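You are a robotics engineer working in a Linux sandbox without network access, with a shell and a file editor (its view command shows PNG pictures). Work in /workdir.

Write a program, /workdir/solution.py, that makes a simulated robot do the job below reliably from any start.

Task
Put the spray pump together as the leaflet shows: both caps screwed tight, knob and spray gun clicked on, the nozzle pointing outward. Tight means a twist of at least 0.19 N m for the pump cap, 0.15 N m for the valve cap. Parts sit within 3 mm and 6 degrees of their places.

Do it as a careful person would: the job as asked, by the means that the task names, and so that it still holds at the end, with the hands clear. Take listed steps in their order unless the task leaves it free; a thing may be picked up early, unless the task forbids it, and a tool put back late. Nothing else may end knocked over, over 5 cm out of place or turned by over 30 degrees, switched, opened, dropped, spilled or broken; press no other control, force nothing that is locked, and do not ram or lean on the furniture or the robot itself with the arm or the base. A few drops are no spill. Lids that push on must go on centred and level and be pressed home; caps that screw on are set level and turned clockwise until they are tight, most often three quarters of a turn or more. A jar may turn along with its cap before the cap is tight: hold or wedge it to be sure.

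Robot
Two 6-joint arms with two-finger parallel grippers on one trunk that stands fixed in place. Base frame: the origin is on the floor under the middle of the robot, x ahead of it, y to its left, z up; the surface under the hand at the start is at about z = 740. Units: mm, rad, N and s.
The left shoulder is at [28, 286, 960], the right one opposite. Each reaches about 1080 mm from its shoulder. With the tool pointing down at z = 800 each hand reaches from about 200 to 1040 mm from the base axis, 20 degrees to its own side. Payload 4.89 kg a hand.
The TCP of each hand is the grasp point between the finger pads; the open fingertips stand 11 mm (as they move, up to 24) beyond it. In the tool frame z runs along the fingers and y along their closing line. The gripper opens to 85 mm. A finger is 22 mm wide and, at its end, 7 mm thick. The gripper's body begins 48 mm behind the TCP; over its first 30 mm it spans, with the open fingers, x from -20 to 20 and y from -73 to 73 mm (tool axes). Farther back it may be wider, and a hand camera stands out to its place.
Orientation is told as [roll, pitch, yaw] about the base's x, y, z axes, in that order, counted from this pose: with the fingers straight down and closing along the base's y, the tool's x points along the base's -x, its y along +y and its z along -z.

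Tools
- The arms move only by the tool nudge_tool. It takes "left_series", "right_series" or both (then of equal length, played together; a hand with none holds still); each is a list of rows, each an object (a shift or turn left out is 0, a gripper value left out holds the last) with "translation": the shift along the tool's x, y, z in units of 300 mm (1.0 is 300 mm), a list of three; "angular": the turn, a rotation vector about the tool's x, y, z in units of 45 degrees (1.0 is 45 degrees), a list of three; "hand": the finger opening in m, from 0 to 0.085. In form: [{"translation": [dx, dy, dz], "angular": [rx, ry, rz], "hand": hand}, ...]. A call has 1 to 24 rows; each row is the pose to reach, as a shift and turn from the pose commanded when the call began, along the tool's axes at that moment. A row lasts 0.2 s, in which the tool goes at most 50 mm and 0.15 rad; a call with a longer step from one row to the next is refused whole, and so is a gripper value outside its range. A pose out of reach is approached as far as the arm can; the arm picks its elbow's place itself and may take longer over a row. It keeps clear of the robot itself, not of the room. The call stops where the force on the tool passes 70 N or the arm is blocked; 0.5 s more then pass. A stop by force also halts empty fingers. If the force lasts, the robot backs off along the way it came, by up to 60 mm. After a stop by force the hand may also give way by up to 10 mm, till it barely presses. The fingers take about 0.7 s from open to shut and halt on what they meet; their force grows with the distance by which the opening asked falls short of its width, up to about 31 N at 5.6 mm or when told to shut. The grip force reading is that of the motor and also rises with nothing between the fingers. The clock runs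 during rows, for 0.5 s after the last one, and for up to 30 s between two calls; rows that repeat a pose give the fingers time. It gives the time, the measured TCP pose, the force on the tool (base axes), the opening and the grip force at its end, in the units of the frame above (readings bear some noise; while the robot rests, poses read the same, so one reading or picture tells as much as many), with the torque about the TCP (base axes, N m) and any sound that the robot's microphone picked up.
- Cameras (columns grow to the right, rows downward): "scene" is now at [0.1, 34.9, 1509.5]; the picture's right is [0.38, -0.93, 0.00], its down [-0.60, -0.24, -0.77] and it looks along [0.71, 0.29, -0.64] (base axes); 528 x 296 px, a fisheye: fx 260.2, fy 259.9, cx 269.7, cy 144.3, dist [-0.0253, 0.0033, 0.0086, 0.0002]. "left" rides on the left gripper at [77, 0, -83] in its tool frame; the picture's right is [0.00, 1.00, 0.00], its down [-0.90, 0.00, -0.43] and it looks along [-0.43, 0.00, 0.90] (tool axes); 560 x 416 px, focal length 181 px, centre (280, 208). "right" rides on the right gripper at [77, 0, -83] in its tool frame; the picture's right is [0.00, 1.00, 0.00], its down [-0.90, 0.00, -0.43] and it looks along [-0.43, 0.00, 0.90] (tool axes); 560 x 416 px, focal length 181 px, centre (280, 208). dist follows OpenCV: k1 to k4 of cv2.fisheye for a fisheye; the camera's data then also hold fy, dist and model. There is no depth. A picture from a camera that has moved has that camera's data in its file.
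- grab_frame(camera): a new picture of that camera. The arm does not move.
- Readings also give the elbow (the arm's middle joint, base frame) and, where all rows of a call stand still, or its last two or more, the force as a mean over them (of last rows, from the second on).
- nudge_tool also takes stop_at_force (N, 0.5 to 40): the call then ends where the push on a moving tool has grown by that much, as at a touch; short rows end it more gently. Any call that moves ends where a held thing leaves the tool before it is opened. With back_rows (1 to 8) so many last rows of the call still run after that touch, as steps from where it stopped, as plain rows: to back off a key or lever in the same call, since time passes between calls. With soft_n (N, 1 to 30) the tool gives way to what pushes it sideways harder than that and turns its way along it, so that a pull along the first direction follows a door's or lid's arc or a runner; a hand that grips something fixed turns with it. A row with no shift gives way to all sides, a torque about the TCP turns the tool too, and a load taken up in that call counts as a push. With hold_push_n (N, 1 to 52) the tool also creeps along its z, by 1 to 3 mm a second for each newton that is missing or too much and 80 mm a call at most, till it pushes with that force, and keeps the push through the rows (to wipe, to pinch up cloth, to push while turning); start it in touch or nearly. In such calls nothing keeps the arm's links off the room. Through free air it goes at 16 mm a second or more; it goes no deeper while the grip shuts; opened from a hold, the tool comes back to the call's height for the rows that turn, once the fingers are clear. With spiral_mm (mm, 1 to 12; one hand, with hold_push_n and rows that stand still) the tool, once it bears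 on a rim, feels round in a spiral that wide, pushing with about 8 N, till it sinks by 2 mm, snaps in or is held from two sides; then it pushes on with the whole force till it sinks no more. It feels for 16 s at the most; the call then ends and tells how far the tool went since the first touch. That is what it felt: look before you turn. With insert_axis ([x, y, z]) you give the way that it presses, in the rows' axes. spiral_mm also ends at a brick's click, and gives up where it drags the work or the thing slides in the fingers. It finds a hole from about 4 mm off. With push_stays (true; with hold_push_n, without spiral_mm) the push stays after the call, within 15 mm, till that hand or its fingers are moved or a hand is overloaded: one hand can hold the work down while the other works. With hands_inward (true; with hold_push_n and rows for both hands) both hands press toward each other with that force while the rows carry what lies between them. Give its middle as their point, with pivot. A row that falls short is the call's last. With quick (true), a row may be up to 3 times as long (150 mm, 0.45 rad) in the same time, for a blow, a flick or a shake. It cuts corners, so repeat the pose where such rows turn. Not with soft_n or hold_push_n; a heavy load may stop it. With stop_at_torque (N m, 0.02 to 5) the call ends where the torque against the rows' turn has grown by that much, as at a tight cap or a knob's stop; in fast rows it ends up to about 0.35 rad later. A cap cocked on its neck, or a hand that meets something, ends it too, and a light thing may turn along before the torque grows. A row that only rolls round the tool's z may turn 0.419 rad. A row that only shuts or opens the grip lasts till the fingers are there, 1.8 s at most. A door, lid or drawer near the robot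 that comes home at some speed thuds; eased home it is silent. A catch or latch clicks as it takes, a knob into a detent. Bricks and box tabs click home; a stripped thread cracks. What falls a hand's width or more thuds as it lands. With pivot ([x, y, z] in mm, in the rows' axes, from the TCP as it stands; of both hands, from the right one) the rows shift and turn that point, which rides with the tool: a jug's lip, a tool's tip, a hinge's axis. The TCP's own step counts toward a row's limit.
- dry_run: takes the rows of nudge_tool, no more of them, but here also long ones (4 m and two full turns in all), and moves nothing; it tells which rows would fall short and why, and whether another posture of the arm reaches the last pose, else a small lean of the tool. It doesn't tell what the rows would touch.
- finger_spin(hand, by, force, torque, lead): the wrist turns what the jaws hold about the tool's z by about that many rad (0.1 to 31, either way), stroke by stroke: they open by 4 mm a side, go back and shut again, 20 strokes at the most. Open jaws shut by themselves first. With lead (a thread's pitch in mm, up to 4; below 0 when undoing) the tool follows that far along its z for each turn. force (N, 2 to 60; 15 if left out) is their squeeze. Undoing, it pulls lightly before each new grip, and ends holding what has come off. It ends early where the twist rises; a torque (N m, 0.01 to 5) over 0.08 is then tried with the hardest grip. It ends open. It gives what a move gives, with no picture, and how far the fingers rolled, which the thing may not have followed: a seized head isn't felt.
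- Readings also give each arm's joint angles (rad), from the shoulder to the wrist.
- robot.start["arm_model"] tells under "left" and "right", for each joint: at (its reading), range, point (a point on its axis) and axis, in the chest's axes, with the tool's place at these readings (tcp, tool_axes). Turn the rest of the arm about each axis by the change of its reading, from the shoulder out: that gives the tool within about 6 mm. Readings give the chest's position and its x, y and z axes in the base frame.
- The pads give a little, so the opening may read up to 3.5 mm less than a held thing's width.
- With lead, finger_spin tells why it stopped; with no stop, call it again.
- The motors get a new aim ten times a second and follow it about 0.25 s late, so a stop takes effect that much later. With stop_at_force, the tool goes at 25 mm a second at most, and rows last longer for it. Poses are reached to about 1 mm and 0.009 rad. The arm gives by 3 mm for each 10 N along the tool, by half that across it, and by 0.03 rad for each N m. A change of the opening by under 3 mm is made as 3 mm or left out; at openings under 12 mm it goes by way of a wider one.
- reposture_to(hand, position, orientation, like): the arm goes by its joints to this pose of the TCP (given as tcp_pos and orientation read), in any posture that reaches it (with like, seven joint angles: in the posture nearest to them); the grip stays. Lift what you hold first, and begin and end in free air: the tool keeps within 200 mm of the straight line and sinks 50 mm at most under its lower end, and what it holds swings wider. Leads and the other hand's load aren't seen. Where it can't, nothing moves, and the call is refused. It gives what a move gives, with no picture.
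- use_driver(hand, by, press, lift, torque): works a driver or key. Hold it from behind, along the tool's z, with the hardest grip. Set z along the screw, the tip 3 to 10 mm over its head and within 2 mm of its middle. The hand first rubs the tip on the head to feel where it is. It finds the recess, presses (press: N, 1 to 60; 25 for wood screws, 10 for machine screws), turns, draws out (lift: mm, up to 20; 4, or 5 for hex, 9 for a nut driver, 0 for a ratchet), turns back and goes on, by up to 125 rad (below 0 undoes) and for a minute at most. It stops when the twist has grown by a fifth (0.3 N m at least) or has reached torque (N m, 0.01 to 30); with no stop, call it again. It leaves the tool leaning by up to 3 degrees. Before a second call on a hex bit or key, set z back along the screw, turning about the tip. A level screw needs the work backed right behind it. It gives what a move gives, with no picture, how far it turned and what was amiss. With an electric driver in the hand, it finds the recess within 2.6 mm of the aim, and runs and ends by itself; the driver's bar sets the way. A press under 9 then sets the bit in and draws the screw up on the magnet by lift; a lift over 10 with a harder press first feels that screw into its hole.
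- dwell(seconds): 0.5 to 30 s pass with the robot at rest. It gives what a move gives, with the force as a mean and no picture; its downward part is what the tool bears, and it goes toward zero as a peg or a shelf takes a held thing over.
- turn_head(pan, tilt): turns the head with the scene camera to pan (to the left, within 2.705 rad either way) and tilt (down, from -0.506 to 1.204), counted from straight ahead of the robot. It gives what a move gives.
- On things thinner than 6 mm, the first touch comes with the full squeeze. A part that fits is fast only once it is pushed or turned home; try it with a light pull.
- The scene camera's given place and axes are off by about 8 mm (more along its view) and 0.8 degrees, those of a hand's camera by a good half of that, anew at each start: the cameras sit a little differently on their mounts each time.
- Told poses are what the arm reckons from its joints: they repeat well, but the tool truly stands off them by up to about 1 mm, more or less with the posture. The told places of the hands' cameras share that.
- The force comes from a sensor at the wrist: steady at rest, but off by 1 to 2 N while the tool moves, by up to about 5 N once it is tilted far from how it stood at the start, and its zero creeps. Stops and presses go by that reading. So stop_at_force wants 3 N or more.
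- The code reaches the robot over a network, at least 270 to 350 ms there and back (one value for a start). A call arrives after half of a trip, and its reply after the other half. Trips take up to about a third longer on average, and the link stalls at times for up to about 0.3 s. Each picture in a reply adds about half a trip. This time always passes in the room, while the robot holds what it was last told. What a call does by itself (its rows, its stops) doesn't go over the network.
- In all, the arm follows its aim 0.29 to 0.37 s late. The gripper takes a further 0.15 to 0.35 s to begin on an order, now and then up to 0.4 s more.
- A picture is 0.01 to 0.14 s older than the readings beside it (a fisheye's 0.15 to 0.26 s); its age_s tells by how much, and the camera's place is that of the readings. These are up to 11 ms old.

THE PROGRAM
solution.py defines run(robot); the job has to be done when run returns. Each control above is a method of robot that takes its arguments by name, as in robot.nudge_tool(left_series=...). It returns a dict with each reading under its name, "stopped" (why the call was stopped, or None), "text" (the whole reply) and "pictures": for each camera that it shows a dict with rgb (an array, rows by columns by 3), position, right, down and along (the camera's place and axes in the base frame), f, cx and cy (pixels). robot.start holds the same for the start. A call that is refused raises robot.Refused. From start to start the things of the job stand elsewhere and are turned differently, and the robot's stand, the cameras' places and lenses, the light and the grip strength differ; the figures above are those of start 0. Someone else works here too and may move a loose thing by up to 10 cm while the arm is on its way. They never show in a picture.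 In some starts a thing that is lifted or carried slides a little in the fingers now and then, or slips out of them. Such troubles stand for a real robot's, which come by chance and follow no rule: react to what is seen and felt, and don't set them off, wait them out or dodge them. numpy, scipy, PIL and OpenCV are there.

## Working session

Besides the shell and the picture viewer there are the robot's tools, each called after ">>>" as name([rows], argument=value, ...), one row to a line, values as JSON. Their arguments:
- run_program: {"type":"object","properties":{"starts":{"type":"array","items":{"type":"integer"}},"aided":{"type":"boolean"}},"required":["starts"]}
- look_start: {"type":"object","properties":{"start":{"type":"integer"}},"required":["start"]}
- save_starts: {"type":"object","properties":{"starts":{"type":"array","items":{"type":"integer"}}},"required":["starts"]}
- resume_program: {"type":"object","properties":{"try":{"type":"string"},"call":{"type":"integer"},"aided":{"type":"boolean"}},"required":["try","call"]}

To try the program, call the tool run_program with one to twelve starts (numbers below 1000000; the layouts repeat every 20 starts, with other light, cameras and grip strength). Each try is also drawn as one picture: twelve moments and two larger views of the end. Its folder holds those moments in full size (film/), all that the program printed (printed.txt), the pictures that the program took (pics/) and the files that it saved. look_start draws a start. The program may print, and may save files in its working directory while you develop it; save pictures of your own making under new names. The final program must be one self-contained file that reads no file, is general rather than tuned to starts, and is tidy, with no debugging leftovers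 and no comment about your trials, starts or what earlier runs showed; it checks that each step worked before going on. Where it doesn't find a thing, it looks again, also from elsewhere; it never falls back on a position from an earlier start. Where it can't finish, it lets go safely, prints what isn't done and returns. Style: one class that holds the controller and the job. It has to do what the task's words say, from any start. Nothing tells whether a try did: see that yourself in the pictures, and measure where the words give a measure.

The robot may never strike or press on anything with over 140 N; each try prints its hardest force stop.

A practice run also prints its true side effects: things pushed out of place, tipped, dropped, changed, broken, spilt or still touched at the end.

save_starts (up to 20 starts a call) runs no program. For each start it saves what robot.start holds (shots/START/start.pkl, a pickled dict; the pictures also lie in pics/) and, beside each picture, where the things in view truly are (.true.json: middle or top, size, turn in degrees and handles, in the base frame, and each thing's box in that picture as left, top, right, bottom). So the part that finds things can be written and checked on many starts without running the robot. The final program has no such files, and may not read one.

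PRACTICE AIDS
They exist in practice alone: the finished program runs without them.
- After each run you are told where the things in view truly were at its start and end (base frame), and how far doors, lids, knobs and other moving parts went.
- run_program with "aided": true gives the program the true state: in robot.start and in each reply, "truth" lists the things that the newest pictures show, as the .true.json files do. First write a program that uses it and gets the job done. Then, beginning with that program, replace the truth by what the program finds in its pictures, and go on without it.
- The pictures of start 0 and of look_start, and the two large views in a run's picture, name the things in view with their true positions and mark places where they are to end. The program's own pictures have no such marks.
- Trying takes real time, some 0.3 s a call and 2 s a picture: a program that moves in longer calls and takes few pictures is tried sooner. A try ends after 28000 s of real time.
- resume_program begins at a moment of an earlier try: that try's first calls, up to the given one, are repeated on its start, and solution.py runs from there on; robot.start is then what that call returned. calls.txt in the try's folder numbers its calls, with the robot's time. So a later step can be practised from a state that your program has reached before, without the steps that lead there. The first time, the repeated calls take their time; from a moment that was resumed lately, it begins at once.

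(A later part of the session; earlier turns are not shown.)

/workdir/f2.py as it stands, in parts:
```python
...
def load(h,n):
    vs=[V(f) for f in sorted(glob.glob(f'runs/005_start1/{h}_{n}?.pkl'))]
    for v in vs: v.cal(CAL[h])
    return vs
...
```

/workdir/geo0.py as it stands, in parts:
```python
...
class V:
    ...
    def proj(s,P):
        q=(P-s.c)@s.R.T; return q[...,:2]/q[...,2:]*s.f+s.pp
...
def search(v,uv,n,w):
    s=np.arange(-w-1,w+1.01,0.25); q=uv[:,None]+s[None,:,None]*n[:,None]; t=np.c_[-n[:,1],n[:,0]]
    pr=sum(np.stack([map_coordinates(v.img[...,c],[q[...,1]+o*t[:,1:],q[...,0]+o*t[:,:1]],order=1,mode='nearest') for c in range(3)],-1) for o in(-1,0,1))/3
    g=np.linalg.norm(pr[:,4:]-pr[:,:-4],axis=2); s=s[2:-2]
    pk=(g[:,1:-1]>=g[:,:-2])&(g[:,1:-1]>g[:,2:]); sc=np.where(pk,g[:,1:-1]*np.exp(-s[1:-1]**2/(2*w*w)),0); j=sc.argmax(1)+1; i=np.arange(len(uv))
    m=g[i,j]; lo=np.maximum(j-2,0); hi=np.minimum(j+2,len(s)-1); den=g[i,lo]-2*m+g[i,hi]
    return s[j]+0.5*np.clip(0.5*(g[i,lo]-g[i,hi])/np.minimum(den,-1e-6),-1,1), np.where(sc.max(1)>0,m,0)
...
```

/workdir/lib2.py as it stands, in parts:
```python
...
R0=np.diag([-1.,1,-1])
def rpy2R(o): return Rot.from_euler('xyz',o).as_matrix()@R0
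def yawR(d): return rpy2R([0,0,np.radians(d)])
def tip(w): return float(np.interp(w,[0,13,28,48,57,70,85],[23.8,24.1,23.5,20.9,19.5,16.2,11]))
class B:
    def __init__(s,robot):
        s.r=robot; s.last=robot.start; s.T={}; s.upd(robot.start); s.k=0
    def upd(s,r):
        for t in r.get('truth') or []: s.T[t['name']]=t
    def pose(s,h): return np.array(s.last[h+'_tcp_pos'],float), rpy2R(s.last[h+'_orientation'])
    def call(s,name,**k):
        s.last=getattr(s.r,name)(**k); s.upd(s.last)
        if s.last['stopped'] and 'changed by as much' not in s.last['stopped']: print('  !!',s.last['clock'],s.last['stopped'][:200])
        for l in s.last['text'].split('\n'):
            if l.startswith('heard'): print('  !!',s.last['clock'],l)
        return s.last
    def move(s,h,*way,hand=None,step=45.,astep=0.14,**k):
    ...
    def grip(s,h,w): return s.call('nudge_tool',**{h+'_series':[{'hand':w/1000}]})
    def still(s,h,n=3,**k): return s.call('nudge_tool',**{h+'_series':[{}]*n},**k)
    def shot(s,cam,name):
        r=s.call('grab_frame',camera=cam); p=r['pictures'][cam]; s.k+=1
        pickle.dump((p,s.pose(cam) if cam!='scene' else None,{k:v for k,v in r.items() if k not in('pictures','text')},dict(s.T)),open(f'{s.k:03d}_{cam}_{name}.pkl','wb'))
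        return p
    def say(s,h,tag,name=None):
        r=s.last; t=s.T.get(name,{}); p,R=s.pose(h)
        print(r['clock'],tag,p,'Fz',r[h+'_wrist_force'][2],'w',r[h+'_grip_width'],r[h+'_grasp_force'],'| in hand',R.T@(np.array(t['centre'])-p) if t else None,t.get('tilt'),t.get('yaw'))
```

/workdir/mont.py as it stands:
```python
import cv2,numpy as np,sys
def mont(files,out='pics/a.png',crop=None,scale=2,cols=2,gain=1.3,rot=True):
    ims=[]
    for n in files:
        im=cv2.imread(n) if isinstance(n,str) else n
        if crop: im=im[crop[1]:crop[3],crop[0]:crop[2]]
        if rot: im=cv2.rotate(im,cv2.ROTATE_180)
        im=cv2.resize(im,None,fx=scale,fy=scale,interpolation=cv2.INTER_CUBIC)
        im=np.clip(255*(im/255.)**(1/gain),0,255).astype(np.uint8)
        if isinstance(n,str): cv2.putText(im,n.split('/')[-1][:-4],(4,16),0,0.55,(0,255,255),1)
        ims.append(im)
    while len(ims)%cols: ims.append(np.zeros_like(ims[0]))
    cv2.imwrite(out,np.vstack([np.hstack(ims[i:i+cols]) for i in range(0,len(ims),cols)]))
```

>>> run_program(starts=[2,3,4,5], aided=true)

```text
start 2: the program crashed; ended at 2 s after 2 calls; force stops 0; side effects: none; picture: runs/008_start2/film.png
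truly, at the start (base frame, mm): neck gasket middle [460.0, 177.0, 758.0], turned -80.0 degrees; pump barrel middle [458.0, -49.0, 806.0], turned -73.0 degrees; pump piston middle [645.0, 260.0, 819.0], turned -90.0 degrees; suction tube middle [645.0, -230.0, 820.0], turned -90.0 degrees; relief valve middle [632.0, -344.0, 767.0], turned -176.0 degrees; pump cap middle [431.0, 58.0, 772.0], turned -133.0 degrees; pump knob middle [620.0, -289.0, 769.0], turned -97.0 degrees; spray gun middle [695.0, -376.0, 764.0], turned 45.0 degrees; valve cap middle [451.0, -167.0, 766.0], turned -99.0 degrees; pump tank middle [585.0, -30.0, 820.0], turned -90.0 degrees
truly, at the end (base frame, mm): neck gasket middle [460.0, 177.0, 758.0], turned -80.0 degrees; pump barrel middle [458.0, -49.0, 806.0], turned -73.0 degrees; pump piston middle [645.0, 260.0, 819.0], turned -90.0 degrees; suction tube middle [645.0, -230.0, 820.0], turned -90.0 degrees; relief valve middle [632.0, -344.0, 767.0], turned -176.0 degrees; pump cap middle [431.0, 58.0, 772.0], turned -133.0 degrees; pump knob middle [620.0, -289.0, 769.0], turned -97.0 degrees; spray gun middle [695.0, -376.0, 764.0], turned 45.0 degrees; valve cap middle [451.0, -167.0, 766.0], turned -99.0 degrees; pump tank middle [585.0, -30.0, 820.0], turned -90.0 degrees
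Traceback (most recent call last):
  File "solution.py", line 52, in run
    b.move('right',park('right'))
    ~~~~~~^^^^^^^^^^^^^^^^^^^^^^^
  File "solution.py", line 21, in move
    p0,Ra=s.pose(h); P=[]; p,R=p0,Ra
          ~~~~~~^^^
  File "solution.py", line 13, in pose
    def pose(s,h): return np.array(s.last[h+'_tcp_pos'],float), rpy2R(s.last[h+'_orientation'])
                                   ~~~~~~^^^^^^^^^^^^^^
KeyError: 'right_tcp_pos'

start 3: the program crashed; ended at 2 s after 2 calls; force stops 0; side effects: none; picture: runs/008_start3/film.png
truly, at the start (base frame, mm): neck gasket middle [512.0, 217.0, 758.0], turned -98.0 degrees; pump barrel middle [729.0, 274.0, 806.0], turned -158.0 degrees; pump piston middle [695.0, 410.0, 819.0], turned -90.0 degrees; suction tube middle [695.0, -80.0, 820.0], turned -90.0 degrees; relief valve middle [592.0, -249.0, 767.0], turned -75.0 degrees; pump cap middle [527.0, 449.0, 772.0], turned 16.0 degrees; pump knob middle [592.0, -116.0, 769.0], turned -88.0 degrees; spray gun middle [680.0, -218.0, 764.0], turned 12.0 degrees; valve cap middle [647.0, -21.0, 766.0], turned -179.0 degrees; pump tank middle [635.0, 120.0, 820.0], turned -90.0 degrees; spray pump board middle [615.0, 120.0, 776.0], turned -90.0 degrees
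truly, at the end (base frame, mm): neck gasket middle [512.0, 217.0, 758.0], turned -98.0 degrees; pump barrel middle [729.0, 274.0, 806.0], turned -158.0 degrees; pump piston middle [695.0, 410.0, 819.0], turned -90.0 degrees; suction tube middle [695.0, -80.0, 820.0], turned -90.0 degrees; relief valve middle [592.0, -249.0, 767.0], turned -75.0 degrees; pump cap middle [527.0, 449.0, 772.0], turned 16.0 degrees; pump knob middle [592.0, -116.0, 769.0], turned -88.0 degrees; spray gun middle [680.0, -218.0, 764.0], turned 12.0 degrees; valve cap middle [647.0, -21.0, 766.0], turned -179.0 degrees; pump tank middle [635.0, 120.0, 820.0], turned -90.0 degrees; spray pump board middle [615.0, 120.0, 776.0], turned -90.0 degrees
Traceback (most recent call last):
  File "solution.py", line 52, in run
    b.move('right',park('right'))
    ~~~~~~^^^^^^^^^^^^^^^^^^^^^^^
  File "solution.py", line 21, in move
    p0,Ra=s.pose(h); P=[]; p,R=p0,Ra
          ~~~~~~^^^
  File "solution.py", line 13, in pose
    def pose(s,h): return np.array(s.last[h+'_tcp_pos'],float), rpy2R(s.last[h+'_orientation'])
                                   ~~~~~~^^^^^^^^^^^^^^
KeyError: 'right_tcp_pos'

start 4: the program crashed; ended at 2 s after 2 calls; force stops 0; side effects: none; picture: runs/008_start4/film.png
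truly, at the start (base frame, mm): neck gasket middle [546.0, 415.0, 758.0], turned -10.0 degrees; pump barrel middle [351.0, 347.0, 806.0], turned 99.0 degrees; pump piston middle [545.0, 360.0, 819.0], turned -90.0 degrees; suction tube middle [545.0, -130.0, 820.0], turned -90.0 degrees; relief valve middle [377.0, -160.0, 767.0], turned 122.0 degrees; pump cap middle [382.0, 437.0, 772.0], turned -10.0 degrees; pump knob middle [384.0, -218.0, 769.0], turned 95.0 degrees; spray gun middle [447.0, -269.0, 764.0], turned -105.0 degrees; valve cap middle [617.0, -241.0, 766.0], turned -73.0 degrees; spray pump leaflet middle [798.0, 142.0, 873.0], turned -95.0 degrees; pump tank middle [485.0, 70.0, 820.0], turned -90.0 degrees
truly, at the end (base frame, mm): neck gasket middle [546.0, 415.0, 758.0], turned -10.0 degrees; pump barrel middle [351.0, 347.0, 806.0], turned 99.0 degrees; pump piston middle [545.0, 360.0, 819.0], turned -90.0 degrees; suction tube middle [545.0, -130.0, 820.0], turned -90.0 degrees; relief valve middle [377.0, -160.0, 767.0], turned 122.0 degrees; pump cap middle [382.0, 437.0, 772.0], turned -10.0 degrees; pump knob middle [384.0, -218.0, 769.0], turned 95.0 degrees; spray gun middle [447.0, -269.0, 764.0], turned -105.0 degrees; valve cap middle [617.0, -241.0, 766.0], turned -73.0 degrees; spray pump leaflet middle [798.0, 142.0, 873.0], turned -95.0 degrees; pump tank middle [485.0, 70.0, 820.0], turned -90.0 degrees
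Traceback (most recent call last):
  File "solution.py", line 52, in run
    b.move('right',park('right'))
    ~~~~~~^^^^^^^^^^^^^^^^^^^^^^^
  File "solution.py", line 21, in move
    p0,Ra=s.pose(h); P=[]; p,R=p0,Ra
          ~~~~~~^^^
  File "solution.py", line 13, in pose
    def pose(s,h): return np.array(s.last[h+'_tcp_pos'],float), rpy2R(s.last[h+'_orientation'])
                                   ~~~~~~^^^^^^^^^^^^^^
KeyError: 'right_tcp_pos'

start 5: the program crashed; ended at 2 s after 2 calls; force stops 0; side effects: none; picture: runs/008_start5/film.png
truly, at the start (base frame, mm): neck gasket middle [660.0, 300.0, 758.0], turned -173.0 degrees; pump barrel middle [761.0, 417.0, 806.0], turned -67.0 degrees; pump piston middle [695.0, 360.0, 819.0], turned -90.0 degrees; suction tube middle [695.0, -130.0, 820.0], turned -90.0 degrees; relief valve middle [627.0, -141.0, 767.0], turned -19.0 degrees; pump cap middle [482.0, 74.0, 772.0], turned -18.0 degrees; pump knob middle [606.0, -248.0, 769.0], turned -32.0 degrees; spray gun middle [712.0, -205.0, 764.0], turned 99.0 degrees; valve cap middle [486.0, -167.0, 766.0], turned 142.0 degrees; pump tank middle [635.0, 70.0, 820.0], turned -90.0 degrees; spray pump board middle [615.0, 70.0, 776.0], turned -90.0 degrees
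truly, at the end (base frame, mm): neck gasket middle [660.0, 300.0, 758.0], turned -173.0 degrees; pump barrel middle [761.0, 417.0, 806.0], turned -67.0 degrees; pump piston middle [695.0, 360.0, 819.0], turned -90.0 degrees; suction tube middle [695.0, -130.0, 820.0], turned -90.0 degrees; relief valve middle [627.0, -141.0, 767.0], turned -19.0 degrees; pump cap middle [482.0, 74.0, 772.0], turned -18.0 degrees; pump knob middle [606.0, -248.0, 769.0], turned -32.0 degrees; spray gun middle [712.0, -205.0, 764.0], turned 99.0 degrees; valve cap middle [486.0, -167.0, 766.0], turned 142.0 degrees; pump tank middle [635.0, 70.0, 820.0], turned -90.0 degrees; spray pump board middle [615.0, 70.0, 776.0], turned -90.0 degrees
Traceback (most recent call last):
  File "solution.py", line 52, in run
    b.move('right',park('right'))
    ~~~~~~^^^^^^^^^^^^^^^^^^^^^^^
  File "solution.py", line 21, in move
    p0,Ra=s.pose(h); P=[]; p,R=p0,Ra
          ~~~~~~^^^
  File "solution.py", line 13, in pose
    def pose(s,h): return np.array(s.last[h+'_tcp_pos'],float), rpy2R(s.last[h+'_orientation'])
                                   ~~~~~~^^^^^^^^^^^^^^
KeyError: 'right_tcp_pos'
```

```bash
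cd /workdir; python3 - <<'E'
s=open('lib2.py').read()
s=s.replace("s.last=getattr(s.r,name)(**k); s.upd(s.last)","s.last={**s.last,'stopped':None,**getattr(s.r,name)(**k)}; s.upd(s.last)")
s=s.replace("class B:","LOG=open('log.txt','w',buffering=1); _p=print\ndef print(*a): _p(*a,file=LOG)\nclass B:")
open('lib2.py','w').write(s)
E
cat lib2.py body.py > solution.py
```

```text
(no output)
```

>>> run_program(starts=[2,3,4,5], aided=true)

```text
start 2: the program ran to its end; ended at 313 s after 191 calls; force stops 0; side effects: none; picture: runs/009_start2/film.png
truly, at the start (base frame, mm): neck gasket middle [460.0, 177.0, 758.0], turned -80.0 degrees; pump barrel middle [458.0, -49.0, 806.0], turned -73.0 degrees; pump piston middle [645.0, 260.0, 819.0], turned -90.0 degrees; suction tube middle [645.0, -230.0, 820.0], turned -90.0 degrees; relief valve middle [632.0, -344.0, 767.0], turned -176.0 degrees; pump cap middle [431.0, 58.0, 772.0], turned -133.0 degrees; pump knob middle [620.0, -289.0, 769.0], turned -97.0 degrees; spray gun middle [695.0, -376.0, 764.0], turned 45.0 degrees; valve cap middle [451.0, -167.0, 766.0], turned -99.0 degrees; pump tank middle [585.0, -30.0, 820.0], turned -90.0 degrees
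truly, at the end (base frame, mm): neck gasket middle [459.0, 177.0, 758.0], turned -79.0 degrees; pump barrel middle [456.0, -49.0, 806.0], turned -72.0 degrees; pump piston middle [644.0, 261.0, 819.0], turned -90.0 degrees; suction tube middle [645.0, -230.0, 820.0], turned -90.0 degrees; relief valve middle [631.0, -344.0, 767.0], turned -176.0 degrees; pump cap middle [431.0, 58.0, 772.0], turned -133.0 degrees; pump knob middle [620.0, -289.0, 769.0], turned -98.0 degrees; spray gun middle [695.0, -376.0, 764.0], turned 45.0 degrees; valve cap middle [451.0, -167.0, 766.0], turned -99.0 degrees; pump tank middle [585.0, -30.0, 820.0], turned -90.0 degrees; spray pump leaflet middle [887.0, -56.0, 873.0], turned -85.0 degrees; spray pump board middle [565.0, -30.0, 776.0], turned -90.0 degrees

start 3: the program ran to its end; ended at 310 s after 187 calls; force stops 1, the hardest at 96 N; side effects: none; picture: runs/009_start3/film.png
truly, at the start (base frame, mm): neck gasket middle [512.0, 217.0, 758.0], turned -98.0 degrees; pump barrel middle [729.0, 274.0, 806.0], turned -158.0 degrees; pump piston middle [695.0, 410.0, 819.0], turned -90.0 degrees; suction tube middle [695.0, -80.0, 820.0], turned -90.0 degrees; relief valve middle [592.0, -249.0, 767.0], turned -75.0 degrees; pump cap middle [527.0, 449.0, 772.0], turned 16.0 degrees; pump knob middle [592.0, -116.0, 769.0], turned -88.0 degrees; spray gun middle [680.0, -218.0, 764.0], turned 12.0 degrees; valve cap middle [647.0, -21.0, 766.0], turned -179.0 degrees; pump tank middle [635.0, 120.0, 820.0], turned -90.0 degrees; spray pump board middle [615.0, 120.0, 776.0], turned -90.0 degrees
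truly, at the end (base frame, mm): neck gasket middle [511.0, 216.0, 758.0], turned -98.0 degrees; pump barrel middle [730.0, 274.0, 806.0], turned -159.0 degrees; pump piston middle [694.0, 411.0, 819.0], turned -90.0 degrees; suction tube middle [695.0, -80.0, 820.0], turned -89.0 degrees; relief valve middle [592.0, -249.0, 767.0], turned -75.0 degrees; pump cap middle [527.0, 449.0, 772.0], turned 16.0 degrees; pump knob middle [592.0, -117.0, 769.0], turned -88.0 degrees; spray gun middle [680.0, -217.0, 764.0], turned 12.0 degrees; valve cap middle [647.0, -21.0, 766.0], turned -179.0 degrees; pump tank middle [634.0, 121.0, 820.0], turned -90.0 degrees; spray pump board middle [615.0, 120.0, 776.0], turned -90.0 degrees; spray pump leaflet middle [905.0, 89.0, 873.0], turned -85.0 degrees

start 4: the program ran to its end; ended at 306 s after 185 calls; force stops 0; side effects: none; picture: runs/009_start4/film.png
truly, at the start (base frame, mm): neck gasket middle [546.0, 415.0, 758.0], turned -10.0 degrees; pump barrel middle [351.0, 347.0, 806.0], turned 99.0 degrees; pump piston middle [545.0, 360.0, 819.0], turned -90.0 degrees; suction tube middle [545.0, -130.0, 820.0], turned -90.0 degrees; relief valve middle [377.0, -160.0, 767.0], turned 122.0 degrees; pump cap middle [382.0, 437.0, 772.0], turned -10.0 degrees; pump knob middle [384.0, -218.0, 769.0], turned 95.0 degrees; spray gun middle [447.0, -269.0, 764.0], turned -105.0 degrees; valve cap middle [617.0, -241.0, 766.0], turned -73.0 degrees; spray pump leaflet middle [798.0, 142.0, 873.0], turned -95.0 degrees; pump tank middle [485.0, 70.0, 820.0], turned -90.0 degrees
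truly, at the end (base frame, mm): neck gasket middle [546.0, 415.0, 758.0], turned -12.0 degrees; pump barrel middle [350.0, 347.0, 806.0], turned 99.0 degrees; pump piston middle [491.0, 326.0, 766.0], turned -57.0 degrees; suction tube middle [545.0, -130.0, 820.0], turned -90.0 degrees; relief valve middle [377.0, -160.0, 767.0], turned 123.0 degrees; pump cap middle [383.0, 437.0, 772.0], turned -11.0 degrees; pump knob middle [384.0, -218.0, 769.0], turned 95.0 degrees; spray gun middle [450.0, -269.0, 764.0], turned -105.0 degrees; valve cap middle [608.0, -242.0, 766.0], turned -81.0 degrees; pump tank middle [485.0, 70.0, 820.0], turned -90.0 degrees; spray pump board middle [465.0, 70.0, 776.0], turned -90.0 degrees

start 5: the program ran to its end; ended at 305 s after 189 calls; force stops 0; side effects: none; picture: runs/009_start5/film.png
truly, at the start (base frame, mm): neck gasket middle [660.0, 300.0, 758.0], turned -173.0 degrees; pump barrel middle [761.0, 417.0, 806.0], turned -67.0 degrees; pump piston middle [695.0, 360.0, 819.0], turned -90.0 degrees; suction tube middle [695.0, -130.0, 820.0], turned -90.0 degrees; relief valve middle [627.0, -141.0, 767.0], turned -19.0 degrees; pump cap middle [482.0, 74.0, 772.0], turned -18.0 degrees; pump knob middle [606.0, -248.0, 769.0], turned -32.0 degrees; spray gun middle [712.0, -205.0, 764.0], turned 99.0 degrees; valve cap middle [486.0, -167.0, 766.0], turned 142.0 degrees; pump tank middle [635.0, 70.0, 820.0], turned -90.0 degrees; spray pump board middle [615.0, 70.0, 776.0], turned -90.0 degrees
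truly, at the end (base frame, mm): neck gasket middle [660.0, 300.0, 758.0], turned -171.0 degrees; pump barrel middle [761.0, 417.0, 806.0], turned -67.0 degrees; pump piston middle [695.0, 359.0, 819.0], turned -90.0 degrees; suction tube middle [695.0, -130.0, 820.0], turned -90.0 degrees; relief valve middle [627.0, -141.0, 767.0], turned -19.0 degrees; pump cap middle [482.0, 74.0, 772.0], turned -18.0 degrees; pump knob middle [606.0, -248.0, 769.0], turned -32.0 degrees; spray gun middle [713.0, -205.0, 764.0], turned 99.0 degrees; valve cap middle [486.0, -167.0, 766.0], turned 143.0 degrees; pump tank middle [635.0, 70.0, 820.0], turned -90.0 degrees; spray pump leaflet middle [939.0, -9.0, 873.0], turned -78.0 degrees; spray pump board middle [615.0, 70.0, 776.0], turned -90.0 degrees
```

```bash
cd /workdir; for s in 2 3 4 5; do echo == $s; ls -l --time-style=full-iso runs/009_start$s/*.pkl | awk '{print $7}' | sort | sed -n '1p;$p' | cut -c1-8 | tr '\n' ' '; echo; grep -E '!!|MOVED|skip|touch' runs/009_start$s/log.txt; done; cat > slips.py <<'E'
import sys,re,numpy as np
for fn in sys.argv[1:]:
    cur=None
    for l in open(fn):
        m=re.search(r'in hand \[(.*?)\] (\S+) (\S+)',l)
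        if not m: continue
        v=np.array(m.group(1).split(),float); w=float(re.search(r' w (\S+)',l).group(1))
        if 'gripped' in l: cur=(l.split('gripped ')[1].split(' [')[0],v,w,float(m.group(2)))
        elif np.linalg.norm(v-cur[1])>1.6 or abs(w-cur[2])>1 or abs(float(m.group(2))-cur[3])>1: print(fn[5:15],cur[0],l.split('[')[0],'d',(v-cur[1]).round(1),'w',cur[2],w,'tilt',m.group(2))
E
python3 slips.py runs/009*/log.txt; grep gripped runs/009_start2/log.txt
```

```text
== 2
18:55:41 19:02:30 
29.3 touch [585.1 -30.2 910.1] Fz 1.3 w 38.5 0.1 | in hand None None None
63.1 touch [585.  -29.9 910.8] Fz 1.2 w 37.4 0.2 | in hand None None None
== 3
18:55:39 19:02:21 
30.5 touch [634.8 120.6 910.3] Fz 1.4 w 38.3 0.2 | in hand None None None
65.8 touch [634.7 120.1 910.6] Fz 1.8 w 38.0 0.2 | in hand None None None
  !! 107.8 stopped in row 4 (right hand): the force on the tool passed its limit at 96 N (the readings are from after the stop); the commanded pose is now the measured one
== 4
18:55:43 19:02:18 
30.7 touch [485.1  69.9 910.8] Fz 1.5 w 38.4 0.2 | in hand None None None
65.2 touch [485.   70.1 910.8] Fz 0.5 w 37.9 0.3 | in hand None None None
  !! 117.8 stopped in row 6 (right hand): the held thing left the tool; the commanded pose is now the measured one
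  !! 117.8 heard: thud
== 5
18:55:42 19:02:17 
30.3 touch [634.6  69.7 910.5] Fz 0.0 w 38.4 0.1 | in hand None None None
64.5 touch [634.5  70.2 910.3] Fz 0.8 w 38.4 0.3 | in hand None None None
009_start2 neck gasket 135.1  lift  d [ 0.5 -0.1 14.7] w 44.8 44.4 tilt 0
009_start2 neck gasket 137.3  lift  d [-0.1 -0.2 99.6] w 44.8 44.4 tilt 0
009_start2 neck gasket 139.4  carried  d [  1.3  76.1 165.4] w 44.8 44.4 tilt 0
009_start2 neck gasket 141.4  back  d [ 8.000e-01 -1.000e-01  1.649e+02] w 44.8 44.4 tilt 0
009_start2 neck gasket 145.5  down  d [-0.1  0.   5.9] w 44.8 44.4 tilt 0
009_start3 valve cap 111.8  lift  d [ -3.    3.2 -24.8] w 0.0 0.0 tilt 0
009_start3 valve cap 113.8  lift  d [-7.1  4.5 38.7] w 0.0 0.0 tilt 0
009_start3 valve cap 115.7  carried  d [ -5.4  -6.6 114.2] w 0.0 0.0 tilt 0
009_start3 valve cap 117.7  back  d [ -4.8   2.8 113.8] w 0.0 0.0 tilt 0
009_start3 neck gasket 134.8  lift  d [0.  0.1 3.9] w 44.5 44.5 tilt 1
009_start3 neck gasket 136.9  lift  d [ 0.7 -1.1 99.6] w 44.5 43.9 tilt 0
009_start3 neck gasket 138.9  carried  d [  0.7 -33.6 166. ] w 44.5 43.9 tilt 0
009_start3 neck gasket 140.8  back  d [  0.6  -1.4 164.4] w 44.5 43.9 tilt 0
009_start3 neck gasket 145.0  down  d [ 1.1 -0.2  6.3] w 44.5 43.9 tilt 0
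009_start4 valve cap 117.8  back  d [ 10.1  -1.3 164.3] w 27.6 0.0 tilt 0
009_start4 neck gasket 133.6  lift  d [-0.2  0.2 14.4] w 44.4 43.9 tilt 0
009_start4 neck gasket 135.8  lift  d [-0.5  0.8 99.9] w 44.4 43.9 tilt 0
009_start4 neck gasket 138.6  carried  d [ -0.6 215.5 164.4] w 44.4 43.9 tilt 0
009_start4 neck gasket 141.5  back  d [ 9.000e-01 -1.000e-01  1.658e+02] w 44.4 43.9 tilt 0
009_start4 neck gasket 145.6  down  d [-0.5  0.2  6.5] w 44.4 43.9 tilt 0
009_start4 pump piston 187.2  lift  d [ 0.9 -0.6 14.7] w 0.0 0.0 tilt 97
009_start4 pump piston 189.5  lift  d [  0.7   0.9 100. ] w 0.0 0.0 tilt 97
009_start4 pump piston 191.9  carried  d [  1.1 125.6 164.5] w 0.0 0.0 tilt 97
009_start4 pump piston 194.1  back  d [ -0.4  -1.2 164.6] w 0.0 0.0 tilt 97
009_start4 pump cap 221.1  down  d [-0.7  0.6 -3.9] w 55.9 55.9 tilt 0
009_start4 spray gun 290.6  lift  d [-3.2  0.  10.1] w 30.4 30.4 tilt 100
009_start4 spray gun 292.8  lift  d [-3.1  0.  10.7] w 30.4 30.4 tilt 99
009_start4 spray gun 295.6  carried  d [-2.9 -0.1 10.5] w 30.4 30.4 tilt 100
009_start4 spray gun 298.3  back  d [-2.3  0.5 10. ] w 30.4 30.4 tilt 100
009_start4 spray gun 302.2  down  d [-2.4  0.   8.8] w 30.4 30.4 tilt 96
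009_start5 neck gasket 134.0  lift  d [-0.3 -0.1 13.7] w 44.5 44.5 tilt 0
009_start5 neck gasket 136.1  lift  d [ -1.    0.  100.4] w 44.5 44.5 tilt 0
009_start5 neck gasket 138.4  carried  d [ -1.  100.4 163.4] w 44.5 44.5 tilt 0
009_start5 neck gasket 140.6  back  d [ -0.4  -0.2 164.3] w 44.5 44.5 tilt 0
009_start5 neck gasket 144.6  down  d [ 0.1 -0.1  5.3] w 44.5 44.5 tilt 1
79.3 gripped relief valve [ 632.3 -343.9  792.9] Fz -0.1 w 12.2 29.7 | in hand [ 0.4 -0.1 25.9] 1 -176.0
105.9 gripped valve cap [ 450.9 -167.6  783.6] Fz 0.4 w 27.6 29.6 | in hand [-0.1  0.6 16.6] 0 -99.0
133.3 gripped neck gasket [460.3 177.5 779.1] Fz 0.5 w 44.8 0.8 | in hand [ 0.4  0.4 21.1] 0 -80.0
161.4 gripped pump barrel [458.2 -49.1 862.2] Fz 0.1 w 47.6 29.7 | in hand [ 0.6  0.2 56.2] 0 -73.0
189.0 gripped pump piston [645.5 259.6 886.6] Fz 1.0 w 11.9 30.1 | in hand [ 0.5  0.9 66.6] 0 -90.0
215.4 gripped pump cap [431.3  58.2 785.5] Fz 1.0 w 56.7 29.5 | in hand [ 0.4 -0.2 13.5] 0 -133.0
243.2 gripped pump knob [ 620.1 -289.   787.6] Fz 0.4 w 41.6 28.9 | in hand [ 0.2 -0.1 18.6] 0 -98.0
267.5 gripped suction tube [ 647.  -229.1  900.2] Fz 0.3 w 12.9 29.7 | in hand [ 0.2 -0.7 80.2] 2 -90.0
294.7 gripped spray gun [ 670.  -376.7  779. ] Fz 0.5 w 30.1 29.5 | in hand [-17.3  18.1  15. ] 90 45.0
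```

```bash
cd /workdir; cat > ds.py <<'E'
import pickle,glob,numpy as np,cv2
def L(pat):
    return [(f,)+pickle.load(open(f,'rb')) for f in sorted(glob.glob(pat))]
E
python3 -c "
from mont import *; from ds import *
ims=[x[1]['rgb'][...,::-1] for s,k in ((2,'left_over'),(3,'right_over'),(5,'right_over')) for x in L(f'runs/009_start{s}/*{k}.pkl')]
mont(ims,scale=1.2,cols=2,gain=1.0,crop=(0,0,560,340))
"
```

```text
(no output)
```

View /workdir/pics/a.png

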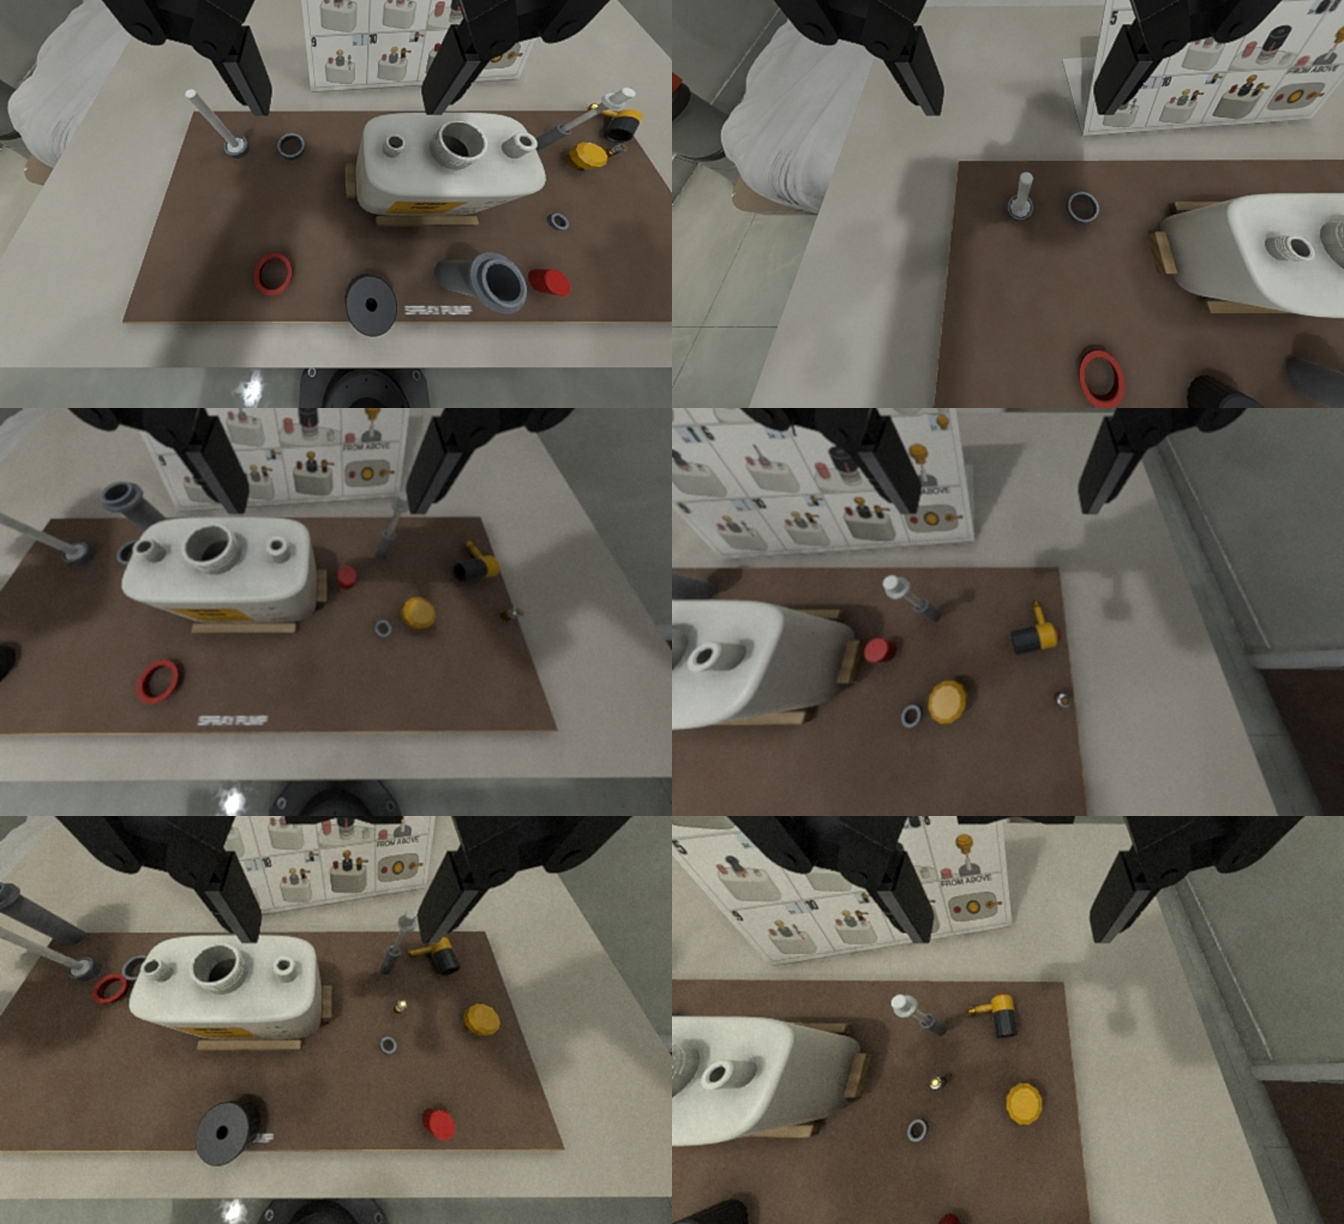

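```bash
cd /workdir; cat > body.py <<'E'
def run(robot):
    b=B(robot)
    tk=np.array([535,120.])
    # right camera looks at the left hand from the side
    b.move('left',([520,120,1000],R0))
    R=Rot.from_euler('z',60,degrees=True).as_matrix()@rpy2R([0,-np.radians(64.5),0])
    al=R@np.array([-0.43,0,0.9]); c=np.array([520,120,1060])-260*al
    b.move('right',(c-R@[77,0,-83],R))
    for yaw,w in ((60,85),(60,40),(60,5),(150,5)):
        b.move('left',([520,120,1000],yawR(yaw)),hand=w); b.still('left'); b.shot('right','hand')
    b.move('left',([520,120,1000],R0),([550,450,1050],R0),hand=85)
    h='right'; n='neck gasket'
    b.move(h,([397,12,1000],R0),hand=60); b.shot(h,'g')
    for sq in (42,40,38,35):
        c=b.T[n]['centre']; z=752+6+tip(42)
        b.move(h,([c[0],c[1],z+30],R0),([c[0],c[1],z],R0),hand=62,step=30); b.grip(h,sq); b.say(h,'gripped %d'%sq,n)
        b.move(h,([c[0],c[1],z+30],R0),step=20); b.say(h,'lift',n); b.shot(h,'g'); b.move(h,([c[0],c[1],z+1],R0),step=20); b.grip(h,62)
    # by the wall
    c=b.T[n]['centre']; z=752+4+tip(10); y=c[1]+19
    b.move(h,([c[0],y,z+30],R0),hand=24,step=30); b.move(h,([c[0],y,z],R0),step=10,stop_at_force=4); b.grip(h,0); b.say(h,'wall',n)
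    b.move(h,([c[0],y,z+30],R0),step=20); b.say(h,'lift',n); b.shot(h,'g')
    p,R=b.pose(h); off=np.array(b.T[n]['centre'])-p
    t=np.array([535,120,886.])-off
    b.move(h,([c[0],y,t[2]+40],R0),(t+[0,0,40],R0),(t+[0,0,12],R0)); b.say(h,'hover',n); b.shot(h,'g')
    b.move(h,(t-[0,0,4],R0),step=3,stop_at_force=5); b.say(h,'down',n); print(b.T[n],b.T['pump tank'])
    b.grip(h,16); b.say(h,'open',n); b.move(h,(t+[0,0,40],R0)); b.shot(h,'g'); print(b.T[n])
    # commanded pose after a held push
    b.move(h,([535,120,930],R0),hand=38); b.move(h,([535,120,905],R0),step=3,stop_at_force=4); b.say(h,'touch',n)
    for f in (10,25):
        b.still(h,hold_push_n=f); b.say(h,'push',n); print(b.last['text'][-300:])
        b.call('dwell',seconds=0.5); b.say(h,'dwell',n)
        p,R=b.pose(h); b.move(h,(p+[0,0,20],R0)); b.say(h,'up 20',n)
        b.move(h,([535,120,905],R0),step=3,stop_at_force=4); b.say(h,'touch',n)
    b.move(h,([535,120,1000],R0))
    r=robot.dry_run(right_series=[{'translation':[0,0,-3]},{'angular':[0,0,3.9]}]); print(r)
E
cat lib2.py body.py > solution.py
```

```text
(no output)
```

>>> run_program(starts=[1], aided=true)

```text
start 1: the program ran to its end; ended at 113 s after 65 calls; force stops 0; side effects: none; picture: runs/010_start1/film.png
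truly, at the start (base frame, mm): neck gasket middle [397.0, 12.0, 758.0], turned -149.0 degrees; pump barrel middle [367.0, 434.0, 806.0], turned 5.0 degrees; pump piston middle [595.0, 410.0, 819.0], turned -90.0 degrees; suction tube middle [595.0, -80.0, 820.0], turned -90.0 degrees; relief valve middle [530.0, -115.0, 767.0], turned 102.0 degrees; pump cap middle [379.0, 289.0, 772.0], turned 69.0 degrees; pump knob middle [434.0, -212.0, 769.0], turned -145.0 degrees; spray gun middle [509.0, -243.0, 764.0], turned -66.0 degrees; valve cap middle [429.0, -49.0, 766.0], turned -179.0 degrees; pump tank middle [535.0, 120.0, 820.0], turned -90.0 degrees; spray pump leaflet middle [836.0, 165.0, 873.0], turned -91.0 degrees; spray pump board middle [515.0, 120.0, 776.0], turned -90.0 degrees
truly, at the end (base frame, mm): neck gasket middle [535.0, 120.0, 886.0], turned -145.0 degrees; pump barrel middle [367.0, 434.0, 806.0], turned 5.0 degrees; pump piston middle [595.0, 410.0, 819.0], turned -90.0 degrees; suction tube middle [595.0, -80.0, 820.0], turned -90.0 degrees; relief valve middle [530.0, -115.0, 767.0], turned 102.0 degrees; pump cap middle [379.0, 289.0, 772.0], turned 69.0 degrees; pump knob middle [434.0, -212.0, 769.0], turned -145.0 degrees; spray gun middle [509.0, -243.0, 764.0], turned -66.0 degrees; valve cap middle [429.0, -49.0, 766.0], turned -179.0 degrees; pump tank middle [535.0, 120.0, 820.0], turned -90.0 degrees; spray pump board middle [515.0, 120.0, 776.0], turned -90.0 degrees; spray pump leaflet middle [836.0, 165.0, 873.0], turned -91.0 degrees
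```

```bash
cd /workdir; grep -v '^\(chest\|head\|right\|left\|[ a-z:]*\[\)' runs/010_start1/log.txt | cut -c1-700; cat > f4.py <<'E'
from geo0 import *
from ds import *
from mont import *
# rectify the pictures of the left hand onto the plane through its axis, with a 10 mm grid
cal=np.load('cal_right.npy')[:7]; ims=[]
for f,p,pose,r,T in L('runs/010_start1/*hand.pkl'):
    pickle.dump((p,pose),open('/tmp/x.pkl','wb')); v=V('/tmp/x.pkl'); v.cal(cal)
    o=np.array(r['left_tcp_pos']); e=np.array([np.sin(np.radians(60)),-np.cos(np.radians(60)),0]); sc=2.2
    u,z=np.meshgrid(np.arange(-110,110,1/sc),np.arange(270,-35,-1/sc))
    uv=v.proj(o+u[...,None]*e+z[...,None]*[0,0,1.]).astype(np.float32)
    im=cv2.remap(p['rgb'][...,::-1],uv[...,0],uv[...,1],cv2.INTER_CUBIC); im=(255*(im/255.)**0.55).astype(np.uint8)
    for a in range(-100,101,20):
        for b in range(-20,270,20): cv2.circle(im,(int((a+110)*sc),int((270-b)*sc)),2 if a and b%100 else 3,(0,255,0) if a and b%100 else (0,0,255),-1)
    ims.append(im)
cv2.imwrite('pics/a.png',np.hstack(ims))
E
python3 f4.py
```

```text
40.5 gripped 42 [397.   12.8 780.4] Fz 0.9 w 42.8 1.3 | in hand [-0.   0.2 22.4] 0 -148.0
42.0 lift [397.3  12.1 809.5] Fz -0.3 w 42.4 0.1 | in hand [ 0.2 -0.2 51.5] 0 -148.0
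50.4 gripped 40 [396.9  11.8 774.6] Fz 0.9 w 40.8 0.8 | in hand [-0.2  0.2 16.6] 0 -148.0
52.0 lift [396.7  11.2 809.5] Fz 0.1 w 40.8 1.4 | in hand [-0.3  0.8 23.5] 0 -148.0
61.0 gripped 38 [397.4  12.  776.6] Fz 0.3 w 38.9 0.5 | in hand [ 0.4  0.1 18.6] 0 -147.0
62.7 lift [396.8  11.9 809.2] Fz -0.2 w 38.9 1.3 | in hand [ 0.9  0.  25.2] 0 -147.0
70.3 gripped 35 [395.7  12.1 779.7] Fz 0.9 w 35.2 0.4 | in hand [-0.3 -0.1 21.7] 0 -147.0
71.9 lift [396.   11.7 809.8] Fz -0.3 w 34.8 0.0 | in hand [-1.1  0.3 51.8] 0 -146.0
82.0 wall [397.1  31.1 780.4] Fz 0.6 w 9.2 41.3 | in hand [  0.1 -19.1  21.4] 4 -145.0
83.6 lift [396.7  31.2 810. ] Fz -0.4 w 9.2 41.2 | in hand [ -0.3 -19.2  21. ] 4 -145.0
87.6 hover [534.9 138.9 918.9] Fz 0.0 w 9.2 41.0 | in hand [ -0.1 -18.9  20.9] 3 -145.0
90.0 down [534.8 138.7 911.3] Fz 1.1 w 9.2 40.6 | in hand [ -0.4 -18.7  21.3] 3 -145.0
{'name': 'neck gasket', 'centre': [535.0, 120.0, 890.0], 'size': [48.0, 48.0, 12.0], 'yaw': -145.0, 'tilt': 3, 'foot_top_z': [883.0, 898.0]} {'name': 'pump tank', 'centre': [535.0, 120.0, 820.0], 'size': [192.0, 104.0, 136.0], 'yaw': -90.0, 'tilt': 0, 'foot_top_z': [752.0, 888.0]}
91.7 open [534.8 138.7 911.3] Fz 0.6 w 16.3 0.1 | in hand [ -0.4 -18.7  25.3] 0 -145.0
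{'name': 'neck gasket', 'centre': [535.0, 120.0, 886.0], 'size': [48.0, 48.0, 12.0], 'yaw': -145.0, 'tilt': 0, 'foot_top_z': [880.0, 892.0]}
97.7 touch [535.3 120.4 914. ] Fz 1.2 w 38.4 0.0 | in hand [ 0.2 -0.4 28. ] 0 -145.0
99.3 push [535.3 120.6 913.9] Fz 10.7 w 38.4 0.3 | in hand [ 0.3 -0.5 27.9] 0 -145.0
100.7 dwell [535.3 120.6 913.9] Fz 10.9 w 38.4 0.5 | in hand [ 0.3 -0.5 27.9] 0 -145.0
102.1 up 20 [535.  120.4 929.4] Fz -0.1 w 38.4 0.0 | in hand [-0.1 -0.4 43.4] 0 -145.0
104.7 touch [535.  120.1 914.1] Fz 1.1 w 38.4 0.4 | in hand [-0.1 -0.1 28.1] 0 -145.0
106.2 push [535.1 120.6 913.8] Fz 24.6 w 39.1 3.5 | in hand [ 0.1 -0.5 27.8] 0 -145.0
107.6 dwell [535.2 120.6 913.8] Fz 25.0 w 39.1 3.4 | in hand [ 0.2 -0.5 27.8] 0 -145.0
  !! 109.0 stopped in row 2 (right hand): the held thing left the tool; the commanded pose is now the measured one
109.0 up 20 [535.1 119.9 921.5] Fz 0.1 w 38.4 0.1 | in hand [ 0.1 -0.  35.5] 0 -145.0
110.9 touch [535.  119.9 914.3] Fz 1.0 w 38.4 0.1 | in hand [ 0.  -0.  28.3] 0 -145.0
{'stopped': None, 'text': 'right hand would fall short: row 1, 2 (row 1: joint 3 at its end (1 is at the shoulder); short by 635.0 mm and 0.0 rad; another posture of the arm reaches the last pose)', 'right hand would fall short': 'row 1, 2 (row 1: joint 3 at its end (1 is at the shoulder); short by 635.0 mm and 0.0 rad; another posture of the arm reaches the last pose)', 'truth': [{'name': 'neck gasket', 'centre': [535.0, 120.0, 886.0], 'size': [48.0, 48.0, 12.0], 'yaw': -145.0, 'tilt': 0, 'foot_top_z': [880.0, 892.0]}, {'name': 'pump barrel', 'centre': [367.0, 434.0, 806.0], 'size': [48.0, 48.0, 108.0], 'yaw': 5.0, 'tilt': 0, 'foot_top_z': [752.0, 860.0]}, {'name': 'pump piston', 'centre': 
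```

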